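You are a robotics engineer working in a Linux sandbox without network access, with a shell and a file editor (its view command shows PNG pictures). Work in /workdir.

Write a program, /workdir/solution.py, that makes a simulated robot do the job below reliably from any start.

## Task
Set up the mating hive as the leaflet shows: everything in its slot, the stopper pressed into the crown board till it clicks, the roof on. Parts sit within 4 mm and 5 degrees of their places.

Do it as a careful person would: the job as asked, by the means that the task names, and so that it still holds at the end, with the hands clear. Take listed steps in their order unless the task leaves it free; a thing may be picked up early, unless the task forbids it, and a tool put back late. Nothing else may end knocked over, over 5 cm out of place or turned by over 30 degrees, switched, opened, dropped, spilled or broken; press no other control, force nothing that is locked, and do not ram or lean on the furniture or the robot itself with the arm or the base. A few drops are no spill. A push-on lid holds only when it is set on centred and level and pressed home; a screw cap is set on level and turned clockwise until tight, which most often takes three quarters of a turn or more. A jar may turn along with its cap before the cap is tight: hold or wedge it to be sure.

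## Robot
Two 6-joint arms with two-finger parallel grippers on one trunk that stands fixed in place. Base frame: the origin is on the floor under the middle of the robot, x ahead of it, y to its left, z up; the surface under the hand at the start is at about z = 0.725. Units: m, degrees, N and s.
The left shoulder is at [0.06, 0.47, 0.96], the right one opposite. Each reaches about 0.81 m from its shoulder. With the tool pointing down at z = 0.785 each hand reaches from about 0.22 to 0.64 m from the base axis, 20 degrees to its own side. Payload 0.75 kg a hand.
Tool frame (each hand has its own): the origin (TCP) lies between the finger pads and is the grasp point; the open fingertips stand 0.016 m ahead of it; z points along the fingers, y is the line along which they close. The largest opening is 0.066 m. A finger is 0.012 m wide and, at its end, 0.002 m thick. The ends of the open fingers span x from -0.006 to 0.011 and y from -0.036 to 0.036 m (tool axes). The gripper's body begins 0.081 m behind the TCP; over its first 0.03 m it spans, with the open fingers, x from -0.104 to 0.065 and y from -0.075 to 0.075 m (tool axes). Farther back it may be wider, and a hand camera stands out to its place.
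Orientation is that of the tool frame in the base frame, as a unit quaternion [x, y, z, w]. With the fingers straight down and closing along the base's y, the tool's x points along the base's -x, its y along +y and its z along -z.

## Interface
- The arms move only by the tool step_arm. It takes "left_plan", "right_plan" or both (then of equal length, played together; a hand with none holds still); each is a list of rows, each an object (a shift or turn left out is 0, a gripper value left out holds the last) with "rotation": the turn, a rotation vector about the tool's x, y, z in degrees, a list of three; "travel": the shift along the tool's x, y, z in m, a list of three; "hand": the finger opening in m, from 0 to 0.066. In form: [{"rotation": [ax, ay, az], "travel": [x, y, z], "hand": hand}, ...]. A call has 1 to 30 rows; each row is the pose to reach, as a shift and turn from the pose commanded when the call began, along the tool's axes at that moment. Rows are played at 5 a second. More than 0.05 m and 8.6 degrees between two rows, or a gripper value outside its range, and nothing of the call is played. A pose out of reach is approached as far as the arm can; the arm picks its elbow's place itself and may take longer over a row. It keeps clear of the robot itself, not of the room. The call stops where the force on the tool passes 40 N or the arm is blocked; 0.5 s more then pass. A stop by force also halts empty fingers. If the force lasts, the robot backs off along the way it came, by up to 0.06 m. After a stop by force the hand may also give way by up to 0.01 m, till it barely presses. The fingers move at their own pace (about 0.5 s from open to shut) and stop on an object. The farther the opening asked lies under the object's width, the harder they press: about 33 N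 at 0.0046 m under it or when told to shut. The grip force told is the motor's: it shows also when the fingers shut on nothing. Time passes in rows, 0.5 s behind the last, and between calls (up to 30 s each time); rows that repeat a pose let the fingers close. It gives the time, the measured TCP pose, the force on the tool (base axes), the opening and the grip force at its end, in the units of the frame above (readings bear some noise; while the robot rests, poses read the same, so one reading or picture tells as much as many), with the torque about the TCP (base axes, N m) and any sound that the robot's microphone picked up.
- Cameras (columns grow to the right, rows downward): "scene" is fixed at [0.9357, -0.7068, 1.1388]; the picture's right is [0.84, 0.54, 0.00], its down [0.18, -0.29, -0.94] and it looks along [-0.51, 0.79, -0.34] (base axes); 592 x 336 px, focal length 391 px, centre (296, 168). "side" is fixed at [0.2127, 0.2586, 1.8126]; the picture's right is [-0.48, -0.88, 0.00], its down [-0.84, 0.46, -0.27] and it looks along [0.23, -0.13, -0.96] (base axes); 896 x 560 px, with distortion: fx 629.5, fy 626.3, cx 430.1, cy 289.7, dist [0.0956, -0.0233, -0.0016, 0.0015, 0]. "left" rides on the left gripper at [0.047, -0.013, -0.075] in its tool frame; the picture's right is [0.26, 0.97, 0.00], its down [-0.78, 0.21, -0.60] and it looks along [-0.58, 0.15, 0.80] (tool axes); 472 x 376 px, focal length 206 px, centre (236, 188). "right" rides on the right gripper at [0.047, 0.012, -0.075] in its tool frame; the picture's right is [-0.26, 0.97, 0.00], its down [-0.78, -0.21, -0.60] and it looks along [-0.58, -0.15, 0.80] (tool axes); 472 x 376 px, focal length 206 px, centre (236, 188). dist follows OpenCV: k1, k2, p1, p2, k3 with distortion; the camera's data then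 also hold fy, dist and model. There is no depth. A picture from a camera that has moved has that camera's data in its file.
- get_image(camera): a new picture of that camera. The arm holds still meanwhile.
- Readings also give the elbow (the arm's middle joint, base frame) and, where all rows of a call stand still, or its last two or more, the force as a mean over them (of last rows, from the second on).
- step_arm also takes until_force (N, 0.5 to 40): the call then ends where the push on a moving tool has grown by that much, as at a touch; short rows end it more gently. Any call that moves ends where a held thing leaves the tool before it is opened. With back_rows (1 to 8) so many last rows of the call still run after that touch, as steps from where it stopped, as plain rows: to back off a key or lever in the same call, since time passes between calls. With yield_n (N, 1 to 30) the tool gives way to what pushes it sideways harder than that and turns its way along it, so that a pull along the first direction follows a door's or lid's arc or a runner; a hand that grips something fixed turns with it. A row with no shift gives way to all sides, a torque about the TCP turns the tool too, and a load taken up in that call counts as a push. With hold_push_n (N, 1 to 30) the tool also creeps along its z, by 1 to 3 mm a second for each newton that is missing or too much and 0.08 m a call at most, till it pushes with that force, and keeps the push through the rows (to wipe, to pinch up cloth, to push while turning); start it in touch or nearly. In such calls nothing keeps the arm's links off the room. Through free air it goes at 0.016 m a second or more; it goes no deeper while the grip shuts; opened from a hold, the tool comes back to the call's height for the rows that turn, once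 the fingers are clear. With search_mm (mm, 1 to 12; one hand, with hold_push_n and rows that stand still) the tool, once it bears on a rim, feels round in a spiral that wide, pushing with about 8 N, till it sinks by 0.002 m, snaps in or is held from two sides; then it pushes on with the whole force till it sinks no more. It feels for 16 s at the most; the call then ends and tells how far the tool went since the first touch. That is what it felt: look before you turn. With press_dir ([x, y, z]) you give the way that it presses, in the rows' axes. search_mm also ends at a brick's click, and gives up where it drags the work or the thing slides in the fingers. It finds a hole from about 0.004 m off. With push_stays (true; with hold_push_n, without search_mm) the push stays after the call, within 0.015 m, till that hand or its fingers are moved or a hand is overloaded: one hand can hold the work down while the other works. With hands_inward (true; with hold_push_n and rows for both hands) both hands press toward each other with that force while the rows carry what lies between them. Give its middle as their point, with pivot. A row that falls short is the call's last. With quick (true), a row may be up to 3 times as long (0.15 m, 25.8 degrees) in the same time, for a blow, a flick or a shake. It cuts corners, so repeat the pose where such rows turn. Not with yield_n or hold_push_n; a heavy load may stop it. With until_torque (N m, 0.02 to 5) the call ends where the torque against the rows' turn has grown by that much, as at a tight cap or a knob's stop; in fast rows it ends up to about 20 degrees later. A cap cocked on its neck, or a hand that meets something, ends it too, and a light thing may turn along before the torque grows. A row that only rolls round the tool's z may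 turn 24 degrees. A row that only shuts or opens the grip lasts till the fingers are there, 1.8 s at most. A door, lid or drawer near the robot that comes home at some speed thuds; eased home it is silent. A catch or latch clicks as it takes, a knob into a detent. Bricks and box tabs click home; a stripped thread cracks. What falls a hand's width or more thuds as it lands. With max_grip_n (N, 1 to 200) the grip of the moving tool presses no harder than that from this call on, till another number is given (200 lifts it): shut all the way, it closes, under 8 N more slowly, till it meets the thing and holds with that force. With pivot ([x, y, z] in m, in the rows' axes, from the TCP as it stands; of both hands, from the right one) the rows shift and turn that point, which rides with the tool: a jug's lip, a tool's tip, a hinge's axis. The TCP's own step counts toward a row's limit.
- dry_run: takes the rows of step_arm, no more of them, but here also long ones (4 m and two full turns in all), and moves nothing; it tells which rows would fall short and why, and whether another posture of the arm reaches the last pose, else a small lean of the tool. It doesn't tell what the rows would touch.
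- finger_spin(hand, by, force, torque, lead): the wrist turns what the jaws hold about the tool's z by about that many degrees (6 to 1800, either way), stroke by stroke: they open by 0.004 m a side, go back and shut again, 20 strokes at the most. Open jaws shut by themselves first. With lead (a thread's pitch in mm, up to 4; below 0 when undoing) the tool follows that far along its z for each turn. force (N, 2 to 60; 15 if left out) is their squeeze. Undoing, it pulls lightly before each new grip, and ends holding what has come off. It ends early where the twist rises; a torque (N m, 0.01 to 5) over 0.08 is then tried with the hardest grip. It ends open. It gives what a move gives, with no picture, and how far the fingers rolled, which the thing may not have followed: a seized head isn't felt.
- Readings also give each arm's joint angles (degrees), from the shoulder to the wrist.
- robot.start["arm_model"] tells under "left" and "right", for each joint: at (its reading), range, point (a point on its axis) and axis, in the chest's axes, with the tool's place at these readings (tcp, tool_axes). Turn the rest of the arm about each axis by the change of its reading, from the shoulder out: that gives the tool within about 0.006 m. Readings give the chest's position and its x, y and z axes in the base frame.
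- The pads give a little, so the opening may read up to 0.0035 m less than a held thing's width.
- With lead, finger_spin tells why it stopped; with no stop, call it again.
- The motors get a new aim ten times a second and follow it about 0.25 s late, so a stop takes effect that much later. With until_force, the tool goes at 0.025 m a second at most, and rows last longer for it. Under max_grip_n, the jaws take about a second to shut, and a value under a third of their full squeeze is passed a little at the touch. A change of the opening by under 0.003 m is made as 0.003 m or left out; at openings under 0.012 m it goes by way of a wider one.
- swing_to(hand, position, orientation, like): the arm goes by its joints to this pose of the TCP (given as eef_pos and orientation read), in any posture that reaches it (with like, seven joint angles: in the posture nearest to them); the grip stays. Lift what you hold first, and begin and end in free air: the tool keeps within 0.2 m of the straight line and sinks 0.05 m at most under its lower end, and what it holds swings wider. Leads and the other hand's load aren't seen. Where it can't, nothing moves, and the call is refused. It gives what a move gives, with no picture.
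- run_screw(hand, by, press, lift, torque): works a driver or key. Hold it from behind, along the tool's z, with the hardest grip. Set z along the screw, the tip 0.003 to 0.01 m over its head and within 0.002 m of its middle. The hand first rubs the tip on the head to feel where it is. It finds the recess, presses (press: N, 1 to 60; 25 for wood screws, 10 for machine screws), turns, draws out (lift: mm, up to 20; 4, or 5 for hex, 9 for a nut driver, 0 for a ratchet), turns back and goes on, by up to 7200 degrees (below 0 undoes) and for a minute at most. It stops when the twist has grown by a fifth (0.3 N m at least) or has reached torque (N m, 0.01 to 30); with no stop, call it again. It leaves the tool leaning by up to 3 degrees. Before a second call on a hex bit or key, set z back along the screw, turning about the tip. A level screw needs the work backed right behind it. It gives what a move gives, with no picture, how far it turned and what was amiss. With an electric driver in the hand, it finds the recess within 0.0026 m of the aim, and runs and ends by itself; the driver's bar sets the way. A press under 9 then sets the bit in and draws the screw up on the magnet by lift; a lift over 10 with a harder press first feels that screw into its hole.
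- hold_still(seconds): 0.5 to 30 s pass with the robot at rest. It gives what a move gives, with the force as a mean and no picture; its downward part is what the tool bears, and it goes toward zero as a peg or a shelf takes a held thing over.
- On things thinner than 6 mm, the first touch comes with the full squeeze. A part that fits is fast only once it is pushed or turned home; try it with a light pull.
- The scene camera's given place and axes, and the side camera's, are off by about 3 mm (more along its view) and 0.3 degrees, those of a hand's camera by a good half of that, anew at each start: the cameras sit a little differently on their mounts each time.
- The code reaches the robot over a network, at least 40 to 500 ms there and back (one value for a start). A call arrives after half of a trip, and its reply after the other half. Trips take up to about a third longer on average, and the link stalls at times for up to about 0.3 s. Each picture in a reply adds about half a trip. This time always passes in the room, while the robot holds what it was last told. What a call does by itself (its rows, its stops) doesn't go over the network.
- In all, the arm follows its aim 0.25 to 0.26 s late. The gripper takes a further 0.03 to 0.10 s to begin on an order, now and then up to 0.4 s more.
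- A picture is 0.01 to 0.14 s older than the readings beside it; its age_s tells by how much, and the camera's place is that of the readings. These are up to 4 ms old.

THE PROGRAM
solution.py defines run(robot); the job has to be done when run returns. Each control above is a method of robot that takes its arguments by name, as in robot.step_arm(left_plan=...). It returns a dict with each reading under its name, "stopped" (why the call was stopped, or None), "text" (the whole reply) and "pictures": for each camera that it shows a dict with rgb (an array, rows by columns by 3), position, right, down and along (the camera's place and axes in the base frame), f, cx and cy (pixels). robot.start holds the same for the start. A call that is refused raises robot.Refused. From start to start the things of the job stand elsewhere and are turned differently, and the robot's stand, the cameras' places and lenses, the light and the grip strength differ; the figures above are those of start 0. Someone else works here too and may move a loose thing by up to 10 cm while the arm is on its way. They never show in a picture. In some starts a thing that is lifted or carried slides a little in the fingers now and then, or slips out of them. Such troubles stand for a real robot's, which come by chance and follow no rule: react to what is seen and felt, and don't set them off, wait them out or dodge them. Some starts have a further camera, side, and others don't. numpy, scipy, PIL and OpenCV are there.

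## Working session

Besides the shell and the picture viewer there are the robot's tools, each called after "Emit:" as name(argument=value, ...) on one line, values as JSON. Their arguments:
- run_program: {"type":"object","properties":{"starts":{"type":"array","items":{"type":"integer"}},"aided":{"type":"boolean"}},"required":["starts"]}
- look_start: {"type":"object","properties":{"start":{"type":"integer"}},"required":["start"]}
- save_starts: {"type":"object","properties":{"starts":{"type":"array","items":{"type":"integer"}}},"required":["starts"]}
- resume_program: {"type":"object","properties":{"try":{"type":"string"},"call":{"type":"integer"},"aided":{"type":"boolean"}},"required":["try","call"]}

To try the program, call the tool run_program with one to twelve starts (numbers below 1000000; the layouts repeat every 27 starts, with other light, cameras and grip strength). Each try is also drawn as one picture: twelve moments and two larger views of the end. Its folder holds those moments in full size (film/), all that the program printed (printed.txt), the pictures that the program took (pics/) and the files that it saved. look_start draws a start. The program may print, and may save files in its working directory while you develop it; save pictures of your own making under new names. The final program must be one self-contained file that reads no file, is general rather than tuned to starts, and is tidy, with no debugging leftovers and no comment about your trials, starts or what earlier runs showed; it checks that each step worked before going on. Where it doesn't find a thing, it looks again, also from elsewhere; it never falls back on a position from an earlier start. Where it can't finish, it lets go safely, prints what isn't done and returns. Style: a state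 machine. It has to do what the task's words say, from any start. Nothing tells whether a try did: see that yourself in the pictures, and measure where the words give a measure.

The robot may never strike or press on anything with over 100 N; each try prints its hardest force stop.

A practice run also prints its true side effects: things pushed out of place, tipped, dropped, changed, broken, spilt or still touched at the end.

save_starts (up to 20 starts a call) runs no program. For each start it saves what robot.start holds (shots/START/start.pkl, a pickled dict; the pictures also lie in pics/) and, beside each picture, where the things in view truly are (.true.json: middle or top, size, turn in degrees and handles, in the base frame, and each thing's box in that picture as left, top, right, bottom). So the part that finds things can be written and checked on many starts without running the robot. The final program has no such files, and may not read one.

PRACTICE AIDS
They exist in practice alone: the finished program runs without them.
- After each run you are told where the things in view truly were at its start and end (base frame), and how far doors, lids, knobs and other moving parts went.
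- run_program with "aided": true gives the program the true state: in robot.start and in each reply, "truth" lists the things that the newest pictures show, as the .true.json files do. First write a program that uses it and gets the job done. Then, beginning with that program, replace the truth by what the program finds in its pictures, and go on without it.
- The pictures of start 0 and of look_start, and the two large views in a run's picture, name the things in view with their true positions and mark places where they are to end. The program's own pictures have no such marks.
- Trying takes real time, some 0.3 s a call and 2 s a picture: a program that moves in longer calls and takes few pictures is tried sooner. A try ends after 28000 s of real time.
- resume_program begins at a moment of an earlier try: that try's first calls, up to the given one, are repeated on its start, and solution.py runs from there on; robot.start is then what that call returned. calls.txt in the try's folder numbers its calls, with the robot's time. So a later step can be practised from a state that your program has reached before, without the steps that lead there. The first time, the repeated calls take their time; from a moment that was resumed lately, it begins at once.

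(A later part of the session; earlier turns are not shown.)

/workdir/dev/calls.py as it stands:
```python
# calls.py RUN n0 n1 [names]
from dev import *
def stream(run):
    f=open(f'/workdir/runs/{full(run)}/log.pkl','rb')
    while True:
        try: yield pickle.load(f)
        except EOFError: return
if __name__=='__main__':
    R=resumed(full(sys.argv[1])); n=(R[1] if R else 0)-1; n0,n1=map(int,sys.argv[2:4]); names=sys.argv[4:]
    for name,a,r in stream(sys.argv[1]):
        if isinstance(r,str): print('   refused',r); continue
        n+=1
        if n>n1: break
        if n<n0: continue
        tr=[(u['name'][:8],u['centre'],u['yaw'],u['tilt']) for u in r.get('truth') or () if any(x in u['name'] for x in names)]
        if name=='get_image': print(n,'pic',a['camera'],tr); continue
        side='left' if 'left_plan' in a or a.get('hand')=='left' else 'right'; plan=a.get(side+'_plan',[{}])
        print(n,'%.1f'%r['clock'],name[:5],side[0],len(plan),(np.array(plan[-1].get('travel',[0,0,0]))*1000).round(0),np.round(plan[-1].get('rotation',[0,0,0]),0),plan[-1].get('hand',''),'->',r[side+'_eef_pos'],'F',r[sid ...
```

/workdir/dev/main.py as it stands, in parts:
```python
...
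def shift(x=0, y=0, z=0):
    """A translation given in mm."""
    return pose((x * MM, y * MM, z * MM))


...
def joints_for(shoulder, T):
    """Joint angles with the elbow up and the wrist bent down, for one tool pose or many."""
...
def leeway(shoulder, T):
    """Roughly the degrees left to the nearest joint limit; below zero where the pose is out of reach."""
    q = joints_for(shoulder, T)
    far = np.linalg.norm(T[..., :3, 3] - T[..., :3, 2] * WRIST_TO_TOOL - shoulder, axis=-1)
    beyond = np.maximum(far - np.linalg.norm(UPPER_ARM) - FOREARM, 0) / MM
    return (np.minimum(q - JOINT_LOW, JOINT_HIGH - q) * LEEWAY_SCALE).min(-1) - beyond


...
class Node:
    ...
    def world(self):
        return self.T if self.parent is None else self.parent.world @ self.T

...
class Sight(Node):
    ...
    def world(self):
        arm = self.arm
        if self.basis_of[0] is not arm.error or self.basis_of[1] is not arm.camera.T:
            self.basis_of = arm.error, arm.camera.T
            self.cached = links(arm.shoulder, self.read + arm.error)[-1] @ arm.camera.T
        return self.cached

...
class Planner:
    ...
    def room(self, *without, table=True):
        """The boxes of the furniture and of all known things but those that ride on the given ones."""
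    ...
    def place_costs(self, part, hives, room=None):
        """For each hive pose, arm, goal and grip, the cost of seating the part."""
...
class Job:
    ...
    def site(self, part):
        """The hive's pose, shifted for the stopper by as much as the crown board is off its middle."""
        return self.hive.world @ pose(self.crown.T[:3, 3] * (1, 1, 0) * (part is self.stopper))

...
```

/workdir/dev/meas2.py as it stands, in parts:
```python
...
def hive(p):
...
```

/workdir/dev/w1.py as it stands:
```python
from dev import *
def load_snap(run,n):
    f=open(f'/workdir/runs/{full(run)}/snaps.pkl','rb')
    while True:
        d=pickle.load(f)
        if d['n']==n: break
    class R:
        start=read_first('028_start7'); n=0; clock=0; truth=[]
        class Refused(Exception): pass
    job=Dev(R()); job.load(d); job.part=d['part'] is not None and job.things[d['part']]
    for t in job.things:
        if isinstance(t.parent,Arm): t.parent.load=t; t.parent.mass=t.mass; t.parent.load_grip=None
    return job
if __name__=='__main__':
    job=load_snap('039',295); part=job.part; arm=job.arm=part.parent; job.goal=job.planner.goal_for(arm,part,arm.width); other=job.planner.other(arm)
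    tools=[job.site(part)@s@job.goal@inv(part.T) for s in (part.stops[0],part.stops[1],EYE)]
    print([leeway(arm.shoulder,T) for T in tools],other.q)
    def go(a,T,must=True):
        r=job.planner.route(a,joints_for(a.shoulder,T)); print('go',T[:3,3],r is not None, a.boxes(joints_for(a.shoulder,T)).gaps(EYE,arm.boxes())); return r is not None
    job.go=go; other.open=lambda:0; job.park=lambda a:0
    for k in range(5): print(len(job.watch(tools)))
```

```bash
cd /workdir/dev; grep -n "" /workdir/runs/044_start13/log.txt | tail -75 | cut -c1-260; ls /workdir/runs/044_start13/st
```

```text
173: 362   928s spot queen excluder 2 False  [ 0.3  -0.01  0.79] 3.4s 
174: 365   942s match r hive 0.62/659 roof 0.66/129 holder 0.29/49 fr2 0.32/64  0.7s hive[1. 4. 0.] y+1 t0/0 roof[-2.  3. -0.] y+0 t0/0
175: 365   942s spot queen excluder 3 False  [ 0.3  -0.01  0.79] 4.5s 
176: 367   952s match r hive 0.71/375 roof 0.70/135 leafle 0.42/74 holder 0.68/96 board 0.62/91 holder 0.54/38 stoppe 0.52/31 fr2 0.75/113 fr3 0.39/21  1.1s hive[-0.  4.  0.] y+1 t0/0 roof[-3.  3. -0.] y+0 t0/0
177: 367   952s spot queen excluder 4 False  [ 0.3  -0.01  0.79] 5.1s 
178: 369   962s match r hive 0.68/484 roof 0.74/145 leafle 0.60/47 holder 0.69/133 board 0.35/29 holder 0.74/22 stoppe 0.57/50 fr2 0.73/162  0.9s hive[0. 4. 0.] y+1 t0/0 roof[-3.  2. -0.] y+0 t0/0
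179: 369   962s spot queen excluder 5 True 0.40/191 [ 0.3  -0.01  0.79] 6.0s exclud[-1.  1. -0.] y+1 t3/0
180:Taking the comb frame 2
181: 369   962s take right comb frame 2 tilt 20 q [ 55.  36.  82.  21.  51. -61.] w 18.0
182: 371   972s match r hive 0.67/607 feeder 0.75/142 exclud 0.27/61 fr1 0.55/75 fr2 0.74/105  0.8s hive[0. 3. 0.] y+1 t0/0 feeder[0. 3. 1.] y+1 t0/0
183: 374   978s match r fr2 0.64/96  0.2s fr2[ 2.  4. -0.] y+1 t3/0
184: 377   984s    lower True [ 0.3 -0.5 -0.1] miss 0.6 F [-3.  -3.2  1.8]
185: 378   986s    width 17.3
186: 381   991s match r fr2 0.33/98  0.1s fr2[ 2.  4. -1.] y+1 t3/1
187: 385   999s match rl fr2 0.44/254 hive 0.66/1122 | off [  2.1   1.4 114.6] [ 1.8 -0.7 -0.9]  0.7s fr2[1. 5. 2.] y+1 t2/3 hive[0. 4. 0.] y+1 t0/0
188: 393  1015s    lower True [0.2 0.6 1. ] miss 0.9 F [ 1.4  2.6 -3. ]
189: 395  1015s match rl fr2 0.35/185 hive 0.62/842 | off [-0.3  0.7 20.1] [ 0.9 -0.6 -0.5]  0.7s fr2[-1.  3.  1.] y+0 t1/1 hive[-1.  4.  0.] y+1 t0/0
190: 397  1020s    lower True [-0.6 -0.6  0.7] miss 1.0 F [-0.1  0.5  1.8]
191: 399  1020s match rl fr2 0.33/179 hive 0.64/804 | off [ 0.9  0.2 12.5] [-0.1 -0.1  0.2]  0.6s fr2[-0.  3.  1.] y-0 t0/1 hive[-1.  4.  0.] y+1 t0/0
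192: 402  1026s    lower True [-0.1  0.1 -0.8] miss 0.6 F [ 0.2 -1.7  1.9]
193: 404  1026s match rl fr2 0.32/160 hive 0.63/784 | off [0.6 0.8 6.1] [ 0.5 -0.2 -0. ]  0.6s fr2[-1.  3.  1.] y+1 t1/0 hive[-1.  4.  0.] y+1 t0/0
194: 408  1034s    lower True [0.7 0.7 1.8] miss 1.7 F [0.7 1.7 6.6]
195: 410  1034s match rl fr2 0.28/144 hive 0.64/765 | off [-1.2 -0.1  1.7] [ 0.4  0.2 -0.2]  0.6s fr2[-1.  3.  1.] y+1 t0/0 hive[-1.  4.  0.] y+1 t0/0
196: 417  1044s match rl fr2 0.45/220 hive 0.65/1204 | off [-2.8 -0.5  1.2] [ 0.4  1.9 -0. ]  0.8s fr2[1. 5. 0.] y+1 t2/0 hive[-1.  4.  0.] y+1 t0/0
197:Taking the comb frame 3
198: 417  1044s take right comb frame 3 tilt 9 q [  37.   33.   87.   -6.   52. -140.] w 18.0
199: 419  1050s match r holder 0.61/361 stoppe 0.50/36 fr3 0.64/136 fr4 0.65/99  0.6s holder[3. 4. 0.] y+0 t0/0 stoppe[3. 5. 0.] y+56 t0/0
200: 422  1055s match r fr3 0.47/136 holder 0.60/429  0.4s fr3[3. 6. 1.] y-0 t1/0 holder[3. 4. 0.] y+0 t0/0
201: 425  1062s    lower True [ 0.1 -0.4 -1.4] miss 0.6 F [-3.4 -2.5  0. ]
202: 426  1064s    width 17.3
203: 429  1069s match r fr3 0.50/94  0.1s fr3[3. 5. 1.] y-0 t2/0
204: 435  1088s match rl fr3 0.67/252 hive 0.58/920 | off [ -2.2  -0.7 111.5] [1.1 1.2 0.3]  0.7s fr3[1. 5. 0.] y+1 t2/2 hive[1. 5. 0.] y+1 t0/0
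205: 443  1104s    lower True [0.  0.4 2.1] miss 1.0 F [-2.3 -3.7  0.2]
206: 445  1104s match rl fr3 0.49/177 hive 0.63/818 | off [-0.2 -0.4 20.9] [-0.2  0.2 -0.1]  0.7s fr3[ 1.  5. -0.] y+1 t0/0 hive[1. 5. 0.] y+1 t0/0
207: 452  1116s    lower True [-1.7 -1.3 -2.6] miss 3.4 F [-1.3 -3.2  1.6]
208: 454  1116s match rl fr3 0.50/159 hive 0.61/772 | off [2.8 1.7 9.5] [ 0.4 -0.5 -0.3]  0.7s fr3[ 1.  5. -0.] y+1 t1/1 hive[1. 5. 0.] y+1 t0/0
209: 459  1122s match rl fr3 0.48/167 hive 0.63/786 | off [-0.4  0.  13.6] [ 0.2 -0.   0.3]  0.8s fr3[ 1.  5. -0.] y+1 t0/0 hive[1. 5. 0.] y+1 t0/0
210: 464  1132s    lower True [-0.1  0.  -1.4] miss 0.5 F [-0.5 -0.2  1.2]
211: 466  1132s match rl fr3 0.51/162 hive 0.62/735 | off [ 0.1 -0.2  5. ] [-0.3  0.1  0. ]  0.7s fr3[ 1.  5. -0.] y+1 t0/0 hive[1. 5. 0.] y+1 t0/0
212: 469  1138s    lower True [-0.1  0.3  1.1] miss 0.6 F [0.2 0.5 1.4]
213: 471  1138s match rl fr3 0.51/153 hive 0.61/722 | off [-0.3  0.1  1.1] [ 0.2  0.1 -0.1]  0.6s fr3[1. 5. 0.] y+1 t0/0 hive[0. 5. 0.] y+1 t0/0
214: 478  1148s match rl fr3 0.65/253 hive 0.63/1123 | off [-2.3 -0.6  0.7] [-0.2  1.6 -0.2]  0.9s fr3[ 1.  5. -0.] y+1 t2/0 hive[0. 4. 0.] y+1 t0/0
215:Taking the comb frame 4
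216: 478  1148s take right comb frame 4 tilt 20 q [  35.   26.  104.  -18.   35. -131.] w 18.0
217: 481  1162s match r holder 0.61/359 stoppe 0.55/47 fr4 0.55/128  0.5s holder[3. 4. 0.] y+0 t0/0 stoppe[3. 5. 0.] y+56 t0/0
218: 484  1168s match r fr4 0.53/140 holder 0.60/376  0.4s fr4[4. 6. 1.] y+0 t1/0 holder[3. 4. 0.] y+0 t0/0
219: 486  1173s    lower True [-0.   0.3 -0.4] miss 0.3 F [-2.9 -2.   1.1]
220: 487  1174s    width 17.3
221: 490  1178s match r fr4 0.55/96  0.2s fr4[3. 5. 0.] y+1 t1/0
222: 496  1201s match rl fr4 0.58/335 hive 0.53/563 | off [ -0.6 -14.4 109.7] [-8.1 -0.   0. ]  0.8s fr4[2. 4. 0.] y+1 t8/9 hive[2. 3. 0.] y+1 t0/0
223:Trouble: the right arm cannot reach there
224: 499  1207s match r fr4 0.41/86  0.1s fr4[ 2.  3. -1.] y+1 t8/9
225:Trouble: the place of the comb frame 4 is out of reach
226: 500  1207s match r fr4 0.40/87  0.2s fr4[ 2.  3. -1.] y+1 t8/9
227:Trouble: the place of the comb frame 4 is out of reach
228: 501  1207s match r fr4 0.41/87  0.1s fr4[ 2.  3. -1.] y+1 t8/9
229:Trouble: the place of the comb frame 4 is out of reach
230: 502  1207s match r fr4 0.41/87  0.2s fr4[ 2.  3. -1.] y+1 t8/9
231:Trouble: the place of the comb frame 4 is out of reach
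232: 503  1207s match r fr4 0.40/86  0.2s fr4[ 2.  3. -2.] y+1 t8/9
233:Trouble: the place of the comb frame 4 is out of reach
234: 504  1207s match r fr4 0.42/86  0.1s fr4[ 2.  4. -2.] y+1 t8/9
235:Trouble: the place of the comb frame 4 is out of reach
236: 505  1207s match r fr4 0.41/86  0.2s fr4[ 2.  4. -2.] y+1 t8/9
237:Trouble: the place of the comb frame 4 is out of reach
238: 506  1207s match r fr4 0.41/86  0.2s fr4[ 2.  4. -2.] y+1 t8/9
239:Trouble: the place of the comb frame 4 is out of reach
240: 507  1207s match r fr4 0.40/86  0.1s fr4[ 2.  4. -2.] y+1 t8/9
241:Trouble: the place of the comb frame 4 is out of reach
242: 508  1207s match r fr4 0.41/86  0.1s fr4[ 2.  4. -1.] y+1 t8/9
243:Trouble: the place of the comb frame 4 is out of reach
244: 509  1207s match r fr4 0.42/85  0.1s fr4[ 2.  4. -1.] y+1 t8/9
245:Trouble: the place of the comb frame 4 is out of reach
246:Not done: comb frame 4, crown board, stopper, hive roof
247: 521  1256s END placed ['slide', 'exclud', 'feeder', 'fr1', 'fr2', 'fr3'] real 850s
0058.pkl
0081.pkl
0144.pkl
0194.pkl
0243.pkl
0287.pkl
0318.pkl
0369.pkl
0417.pkl
0478.pkl
0498.pkl
0499.pkl
0500.pkl
0501.pkl
0502.pkl
0503.pkl
0504.pkl
0505.pkl
0506.pkl
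0507.pkl
0508.pkl
```

```bash
cd /workdir/dev; cat > m1.py <<'E'
from w1 import *
for n in (490,496,499):
    job=load_snap('044_start13',n); part=job.part; arm=part.parent
    print(n,'q',arm.q.round(0))
    for g in part.goals:
        tools=[job.site(part)@s@g@inv(part.T) for s in part.stops]+[job.site(part)@g@inv(part.T)@shift(z=-40)]
        print('  ',[round(float(leeway(arm.shoulder,T)),1) for T in tools],joints_for(arm.shoulder,tools[0]).round(0),joints_for(arm.shoulder,tools[-2]).round(0))
    place=job.planner.place_costs(part,job.hive.world[None],job.planner.room(part,job.hive))[0].min(1)
    print(place.min(1))
E
python3 m1.py; grep -n "" /workdir/runs/044_start13/log.txt | sed -n 128,173p | cut -c1-220
```

```text
490 q [  35.   20.  102.  -16.   42. -135.]
   [-86.5, -68.5, -67.7, -67.1, -66.4, -80.6] [ 58.  64.  11. -16. 118. -52.] [ 58.  73.  11. -15. 109. -49.]
   [12.8, 28.4, 28.9, 29.4, 29.8, 30.9] [ 47.  51.  33.  17.  85. 124.] [ 47.  53.  50.  18.  67. 118.]
[1.16 1.27]
496 q [ 47.  52.  31.  17.  86. 124.]
   [-84.6, -66.5, -65.7, -65.0, -64.3, -78.2] [ 58.  64.  11. -16. 118. -52.] [ 58.  73.  11. -15. 109. -49.]
   [10.5, 27.1, 27.6, 28.1, 28.6, 29.4] [ 47.  52.  31.  17.  87. 124.] [ 47.  54.  49.  18.  68. 118.]
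[1.16 1.27]
499 q [ 47.  45.  38.  17.  86. 124.]
   [-72.1, -51.9, -51.0, -50.2, -49.3, -60.7] [ 56.  62.  11. -10. 114. -51.] [ 56.  72.  11.  -9. 105. -49.]
   [-16.8, 15.9, 16.8, 17.5, 18.3, 16.9] [ 49.  61.  11.  10. 101. 128.] [ 49.  58.  38.  10.  77. 124.]
[1.25 1.27]
128: 274   652s    lower True [-0.1  0.1 -1.3] miss 0.6 F [-2.5 -2.9  0.6]
129: 276   652s match rl fr1 0.52/235 hive 0.54/561 | off [0.4 0.7 5.2] [ 0.3 -0.1  0.1]  0.7s fr1[-0.  3. -1.] y+1 t0/0 hive[-0.  4.  0.] y+1 t0/0
130: 278   657s    lower True [ 0.5 -0.5  0.4] miss 0.8 F [-0.6 -1.3  1.1]
131: 280   657s match rl fr1 0.51/225 hive 0.54/557 | off [-0.7  0.5  0.3] [ 0.   0.  -0.1]  0.7s fr1[-0.  2. -1.] y+0 t0/0 hive[-0.  4.  0.] y+1 t0/0
132: 287   668s match rl fr1 0.60/285 hive 0.56/868 | off [-0.4  0.6  0.3] [ 0.1 -0.3  0. ]  0.8s fr1[-0.  3. -1.] y+1 t0/0 hive[-0.  4.  0.] y+1 t0/0
133:Taking the comb frame 2
134: 287   668s take right comb frame 2 tilt 1 q [  39.   42.   70.    1.   67. -141.] w 18.0
135: 290   682s match r hive 0.65/348 holder 0.59/271 exclud 0.37/5 fr1 0.19/6 fr2 0.57/135 fr3 0.70/68 fr4 0.55/172  0.9s hive[-0.  4.  0.] y+1 t0/0 holder[1. 3. 0.] y-0 t0/0
136: 293   687s match r fr2 0.47/136 holder 0.50/205  0.3s fr2[ 1.  5. -0.] y+0 t1/0 holder[1. 4. 0.] y-0 t0/0
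137: 296   693s    lower True [0.6 0.4 0.6] miss 0.8 F [-0.3  0.6  0.6]
138: 297   695s    width 17.3
139: 300   700s match r fr2 0.43/88  0.1s fr2[1. 4. 0.] y-0 t1/1
140: 306   723s match rl fr2 0.65/335 hive 0.66/863 | off [ -2.5   0.3 110.1] [-0.2  0.5 -0. ]  0.8s fr2[0. 3. 0.] y+1 t1/0 hive[-0.  3.  0.] y+1 t0/0
141:   [311] stopped in row 6 (right hand): the held thing left the tool; the commanded pose is now the measured one
142:Trouble: the right arm was stopped: stopped in row 6 (right hand): the held thing left the tool; the commanded pose is now the measured one
143: 315   743s match l hive 0.64/567 leafle 0.73/46 holder 0.65/193 board 0.59/85 holder 0.55/50 stoppe 0.66/33 fr3 0.66/83 fr4 0.54/72  1.1s hive[-1.  3.  0.] y+0 t0/0 roof[-3.  2. -0.] y+0 t0/0
144: 318   750s match r hive 0.64/511 roof 0.50/44 leafle 0.55/72 holder 0.43/196 board 0.63/78 stoppe 0.51/45 fr3 0.49/19  1.0s hive[-0.  4.  0.] y+1 t0/0 roof[-3.  1. -0.] y+0 t0/0
145: 318   750s spot comb frame 2 2 True 0.69/141 [ 0.33 -0.    0.79] 6.0s fr2[7. 5. 0.] y+1 t10/0
146:Taking the comb frame 2
147: 318   750s take left comb frame 2 tilt 10 q [-65.  46.  62.  11.  72.   8.] w 18.0
148: 321   767s match l hive 0.61/490 feeder 0.67/128 holder 0.39/10 slide 0.45/14 fr1 0.43/139 fr2 0.73/104 LOST ['queen excluder'] 1.8s hive[-1.  3.  0.] y+1 t0/0 feeder[-1.  3.  1.] y+1 t0/0
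149:Trouble: not where it was: queen excluder
150: 323   772s match l hive 0.56/473 leafle 0.72/65 holder 0.59/189 holder 0.50/15 stoppe 0.45/26 fr2 0.49/127 fr3 0.68/115 fr4 0.58/105  1.1s hive[-0.  4.  0.] y+1 t0/0 roof[-3.  1. -0.] y+0 t0/0
151: 326   785s match r hive 0.62/667 roof 0.64/129 holder 0.29/48 fr2 0.48/131  0.7s hive[0. 4. 0.] y+0 t0/0 roof[-1.  1. -0.] y+0 t0/0
152: 326   785s spot queen excluder 2 False  [ 0.3  -0.01  0.79] 3.0s 
153: 330   802s match l hive 0.68/475 roof 0.68/125 holder 0.69/133 board 0.50/24 fr2 0.63/108 fr3 0.47/9 fr4 0.50/20 LOST ['leaflet'] 1.9s hive[-1.  3.  0.] y+1 t0/0 roof[-3.  1. -0.] y+0 t0/0
154: 330   802s spot queen excluder 3 False  [ 0.3  -0.01  0.79] 3.9s 
155: 333   818s match l hive 0.60/501 roof 0.61/151 board 0.38/14 holder 0.62/54 fr2 0.70/115  0.5s hive[1. 4. 0.] y+1 t0/0 roof[-2.  1. -0.] y+1 t0/0
156: 333   818s spot queen excluder 4 False  [ 0.3  -0.01  0.79] 5.0s 
157: 335   827s match r hive 0.71/474 roof 0.54/14 holder 0.60/196 board 0.62/51 holder 0.68/11 fr2 0.81/79 fr3 0.59/83 fr4 0.32/27  1.3s hive[0. 3. 0.] y+1 t0/0 roof[-2.  0. -0.] y+1 t0/0
158: 335   827s spot queen excluder 5 False  [ 0.3  -0.01  0.79] 6.9s 
159: 337   842s match l hive 0.66/322 roof 0.25/62 holder 0.55/56 board 0.59/149 fr2 0.15/10 fr3 0.43/9  0.8s hive[-1.  3.  0.] y+1 t0/0 roof[-3.  1. -0.] y+0 t0/0
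160: 339   847s match l hive 0.63/298 roof 0.44/26 holder 0.43/42 board 0.61/181 stoppe 0.59/24 fr2 0.59/45 fr3 0.51/77 fr4 0.56/43  1.1s hive[-1.  3.  0.] y+1 t0/0 roof[-4.  1. -0.] y+1 t0/0
161: 341   853s match l hive 0.68/192 roof 0.65/197 board 0.65/143  0.5s hive[-2.  3.  0.] y+1 t0/0 roof[-6.  2. -0.] y+1 t0/0
162: 343   858s match l hive 0.51/136 roof 0.65/156 holder 0.46/25 board 0.65/149 stoppe 0.61/24 fr2 0.55/13 fr3 0.38/55 fr4 0.52/21  0.9s hive[-2.  4.  0.] y+1 t0/0 roof[-5.  3. -0.] y+1 t0/0
163: 345   864s match l hive 0.49/122 roof 0.50/153 holder 0.53/55 board 0.65/160 stoppe 0.61/28 fr2 0.49/36 fr3 0.42/62 fr4 0.55/32  1.1s hive[-0.  4.  0.] y+1 t0/0 roof[-3.  2. -0.] y+0 t0/0
164: 348   874s match r hive 0.68/302 holder 0.46/177 board 0.37/7 stoppe 0.55/24 fr3 0.76/157 fr4 0.79/63  0.8s hive[-1.  4.  0.] y+1 t0/0 roof[-3.  2. -0.] y+0 t0/0
165: 350   879s match r hive 0.67/288 roof 0.16/8 holder 0.46/183 board 0.60/70 holder 0.56/76 fr2 0.67/27 fr3 0.56/86 fr4 0.72/58  1.2s hive[-2.  3.  0.] y+1 t0/0 roof[-5.  1. -0.] y+1 t0/0
166: 352   885s match r hive 0.68/156 holder 0.52/141 holder 0.63/15 fr2 0.79/12 fr3 0.30/6 fr4 0.48/37  0.7s hive[-2.  3.  0.] y+1 t0/0 roof[-5.  1. -0.] y+1 t0/0
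167: 354   891s match r hive 0.54/84 roof 0.57/59 holder 0.61/133 board 0.59/51 stoppe 0.35/12 fr2 0.64/16 fr3 0.61/68 fr4 0.67/97  1.1s hive[-1.  4.  0.] y+1 t0/0 roof[-6.  0. -0.] y+0 t0/0
168: 356   896s match r hive 0.48/116 roof 0.57/50 holder 0.57/152 board 0.62/80 stoppe 0.60/24 fr2 0.53/16 fr3 0.71/88 fr4 0.77/108  1.2s hive[-2.  4.  0.] y+1 t0/0 roof[-5. -0. -0.] y+1 t0/0
169: 357   903s spot leaflet 10 True 0.53/356 [ 0.7  -0.01  0.86] 2.5s 
170: 357   903s spot queen excluder 10 False  [ 0.3  -0.01  0.79] 8.9s 
171: 359   919s match r hive 0.71/586 roof 0.70/42 leafle 0.39/68 holder 0.60/127 board 0.59/45 holder 0.67/36 fr2 0.74/130 fr3 0.63/11 fr4 0.53/27  1.0s hive[2. 6. 0.] y+1 t0/0 roof[-1.  4. -0.] y+0 t0/0
172: 362   928s match l hive 0.63/726 roof 0.61/7 leafle 0.83/83 holder 0.47/44 holder 0.57/48 stoppe 0.45/30 fr2 0.34/92  0.9s hive[1. 5. 0.] y+1 t0/0 roof[-2.  3. -0.] y+0 t0/0
173: 362   928s spot queen excluder 2 False  [ 0.3  -0.01  0.79] 3.4s 
```

```bash
cd /workdir/dev; head -45 /workdir/runs/044_start14/log.txt | cut -c1-200; cat sv.py; grep -h "spot slide holder" /workdir/runs/0[34]*/log.txt | cut -c1-110 | sort | uniq | awk '{print $6,$7,$8}' | sort | uniq -c | sort -rn | head; grep -l "spot slide holder.*False" /workdir/runs/0[34]*/log.txt
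```

```text
   3     4s spot crown board 1 True 0.58/97 [0.64 0.27 0.74] 0.4s board[-11.  -4.   0.] y-0 t0/0
   5    11s match l board 0.58/151  0.1s board[-8.  1.  0.] y-1 t0/0
   5    11s spot mating hive 1 True 0.53/308 [ 0.46 -0.04  0.78] 0.6s hive[-8. -0.  0.] y-1 t0/0
   7    18s match l hive 0.54/170 board 0.59/80  0.3s hive[-9.  0.  0.] y-1 t0/0 board[-6. -2.  0.] y-1 t0/0
   7    18s spot hive roof 1 True 0.67/174 [0.35 0.27 0.76] 0.6s roof[-6.  1. -0.] y-1 t0/0
   9    25s match l hive 0.50/169 roof 0.59/161 board 0.55/73  0.4s hive[-9. -1.  0.] y-1 t0/0 roof[-5. -1. -0.] y-0 t0/0
  11    30s match l hive 0.42/210 roof 0.47/74 board 0.59/132  0.4s hive[-8. -0.  0.] y-1 t0/0 roof[-5. -0. -0.] y-0 t0/0
  15    40s match r hive 0.66/398 roof 0.74/52  0.5s hive[-3.  4.  0.] y-0 t0/0 roof[-3.  3. -0.] y+0 t0/0
  17    47s match r hive 0.62/283 roof 0.75/62 board 0.61/61  0.4s hive[-4.  4.  0.] y-0 t0/0 roof[-4.  3. -0.] y+0 t0/0
  17    47s spot fondant feeder 1 True 0.69/73 [ 0.31 -0.11  0.77] 0.3s feeder[-4.  3.  0.] y-0 t0/0
  19    55s match r hive 0.58/200 feeder 0.69/73  0.3s hive[-3.  5.  0.] y-0 t0/0 roof[-3.  3. -0.] y+0 t0/0
  21    64s match r hive 0.56/164 roof 0.75/64 board 0.60/45 feeder 0.62/42  0.6s hive[-2.  5.  0.] y-0 t0/0 roof[-3.  3. -0.] y+0 t0/0
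  21    64s spot frame holder 1 True 0.46/118 [ 0.56 -0.33  0.74] 1.6s holder[-0.  4.  0.] y+1 t0/0
  23    70s match r hive 0.50/220 roof 0.71/57 holder 0.41/90 board 0.60/69 feeder 0.65/19 exclud 0.58/77 fr1 0.70/96 fr2 0.55/101 fr3 0.64/73 fr4 0.60/65  1.5s hive[-3.  4.  0.] y-0 t0/0 roof[-4.  2.
  24    77s spot mating hive 10 True 0.61/990 [ 0.47 -0.03  0.78] 6.3s hive[-2.  5.  0.] y-0 t0/0
  24    77s spot leaflet 10 True 0.42/357 [ 0.76 -0.09  0.86] 2.4s 
  24    77s spot slide holder 10 False  [ 0.85 -0.58  0.74] 2.8s 
  24    77s spot stopper 10 True 0.64/85 [ 0.4  -0.42  0.74] 1.6s stoppe[1. 4. 0.] y-35 t0/0
  24    77s spot entrance slide 10 False  [ 0.3  -0.33  0.75] 11.7s 
  27   110s match r holder 0.41/9  0.2s hive[-3.  5.  0.] y+0 t0/0 roof[-4.  1. -0.] y+0 t0/0
  29   115s match r holder 0.61/91 exclud 0.49/10 LOST ['leaflet'] 1.0s hive[-3.  5.  0.] y+0 t0/0 roof[-4.  1. -0.] y+0 t0/0
  29   115s spot slide holder 2 False  [ 0.85 -0.58  0.74] 1.0s 
  31   122s match r holder 0.31/14  0.3s hive[-3.  5.  0.] y+0 t0/0 roof[-4.  2. -0.] y+0 t0/0
  31   122s spot slide holder 3 False  [ 0.85 -0.58  0.74] 1.3s 
  33   127s match r holder 0.28/40 exclud 0.75/54 fr4 0.68/55  0.5s hive[-3.  5.  0.] y+0 t0/0 roof[-4.  1. -0.] y+0 t0/0
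  33   127s spot slide holder 4 False  [ 0.85 -0.58  0.74] 1.7s 
  35   134s match r holder 0.58/110 exclud 0.36/3  0.4s hive[-3.  5.  0.] y+0 t0/0 roof[-4.  1. -0.] y+0 t0/0
  35   134s spot slide holder 5 False  [ 0.85 -0.58  0.74] 2.5s 
  37   143s match r feeder 0.62/55 stoppe 0.62/50  0.4s hive[-3.  5.  0.] y+0 t0/0 roof[-4.  1. -0.] y+0 t0/0
  39   148s match r hive 0.68/42 holder 0.57/120 stoppe 0.70/29 exclud 0.05/1 fr1 0.34/81 fr2 0.37/46  0.7s hive[-2.  6.  0.] y-0 t0/0 roof[-4.  2. -0.] y+0 t0/0
  39   148s spot entrance slide 2 False  [ 0.3  -0.33  0.75] 9.2s 
  41   165s match r hive 0.50/82 roof 0.69/55 feeder 0.56/91 stoppe 0.60/17  0.6s hive[-2.  6.  0.] y-0 t0/0 roof[-3.  3. -0.] y+0 t0/0
  41   165s spot entrance slide 3 False  [ 0.3  -0.33  0.75] 10.8s 
  43   181s match r holder 0.60/220 feeder 0.77/25 exclud 0.65/69 fr2 0.65/34 fr3 0.61/47 fr4 0.65/75  0.8s hive[-2.  6.  0.] y-0 t0/0 roof[-3.  2. -0.] y+0 t0/0
  43   181s spot entrance slide 4 True 0.40/181 [ 0.3  -0.32  0.74] 10.4s slide[-0.  4. -3.] y+1 t110/111
  45   198s match l hive 0.59/526 roof 0.43/31 feeder 0.57/75 slide 0.40/17 stoppe 0.74/28  0.8s hive[-1.  4.  0.] y-0 t0/0 roof[ 2.  1. -0.] y-1 t0/0
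  47   205s match l hive 0.58/242 board 0.59/161  0.6s hive[-1.  5.  0.] y-0 t0/0 roof[ 2.  1. -0.] y-1 t0/0
  50   214s match l board 0.58/150  0.4s hive[-1.  4.  0.] y-0 t0/0 roof[ 1.  1. -0.] y-1 t0/0
  52   219s match l roof 0.37/38  0.3s hive[-1.  4.  0.] y-0 t0/0 roof[-1.  3. -0.] y+1 t0/0
  56   234s match r hive 0.62/484 roof 0.78/98 board 0.51/34 feeder 0.74/194  0.9s hive[-2.  5.  0.] y-0 t0/0 roof[-2.  3. -0.] y+0 t0/0
  58   241s match r hive 0.55/243 holder 0.42/22 board 0.28/9 fr1 0.70/35 fr2 0.61/17  0.6s hive[-2.  4.  0.] y-0 t0/0 roof[-2.  2. -0.] y+0 t0/0
  60   248s match r holder 0.40/111 exclud 0.65/39 fr1 0.72/17 fr2 0.73/116 fr3 0.83/164 fr4 0.66/92  0.9s hive[-2.  4.  0.] y-0 t0/0 roof[-2.  2. -0.] y+0 t0/0
  62   254s match r holder 0.54/133 stoppe 0.53/37 exclud 0.50/54 fr4 0.62/56  0.6s hive[-2.  4.  0.] y-0 t0/0 roof[-2.  2. -0.] y+0 t0/0
  63   259s spot mating hive 8 True 0.60/1263 [ 0.47 -0.03  0.78] 4.6s hive[-1.  4.  0.] y-0 t0/0
  63   259s spot leaflet 8 True 0.45/340 [ 0.76 -0.09  0.86] 1.5s 
# sv.py RUN : redo the first survey from a log, whatever the moves were
from dev import *
from calls import stream
name=full(sys.argv[1]); d=f'/tmp/sv_{name}'; os.system(f'rm -rf {d}; mkdir -p {d}'); os.chdir(d)
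S=stream(name)
class R:
    start=next(S)[2]; n=0; clock=0; truth=[]; rep=None
    class Refused(Exception): pass
    def get_image(s,camera): return s.rep
r=R(); job=Dev(r); pics=[]; arms={a.name:a for a in job.arms}
for nm,a,rep in S:
    if isinstance(rep,str): continue
    r.n+=1; r.truth=rep.get('truth') or r.truth
    if nm!='get_image':
        for arm in job.arms: arm.sense(rep)
        continue
    r.rep=rep; pics.append(job.glance(arms[a['camera']]))
    for t in job.large:
        if not t.known: job.spot(t,pics[-1:])
    if len(pics)==8 or r.n>24: break
job.go=lambda *a,**k: False
for thing in sorted(job.things,key=lambda t:t.tumbles):
    if is_sought(thing) or thing is job.hive: job.spot(thing,pics,True)
for f in glob.glob('cases/*'): os.system(f'cp {f} /workdir/dev/cases/{name}_{os.path.basename(f)}')
      2 5 False [
      2 4 False [
      2 3 False [
      2 2 False [0.38
      2 2 False [
      2 10 False [
      1 8 True 0.64/221
      1 8 False [0.38
      1 10 True 0.77/286
      1 10 True 0.76/296
/workdir/runs/044_start13/log.txt
/workdir/runs/044_start14/log.txt
```

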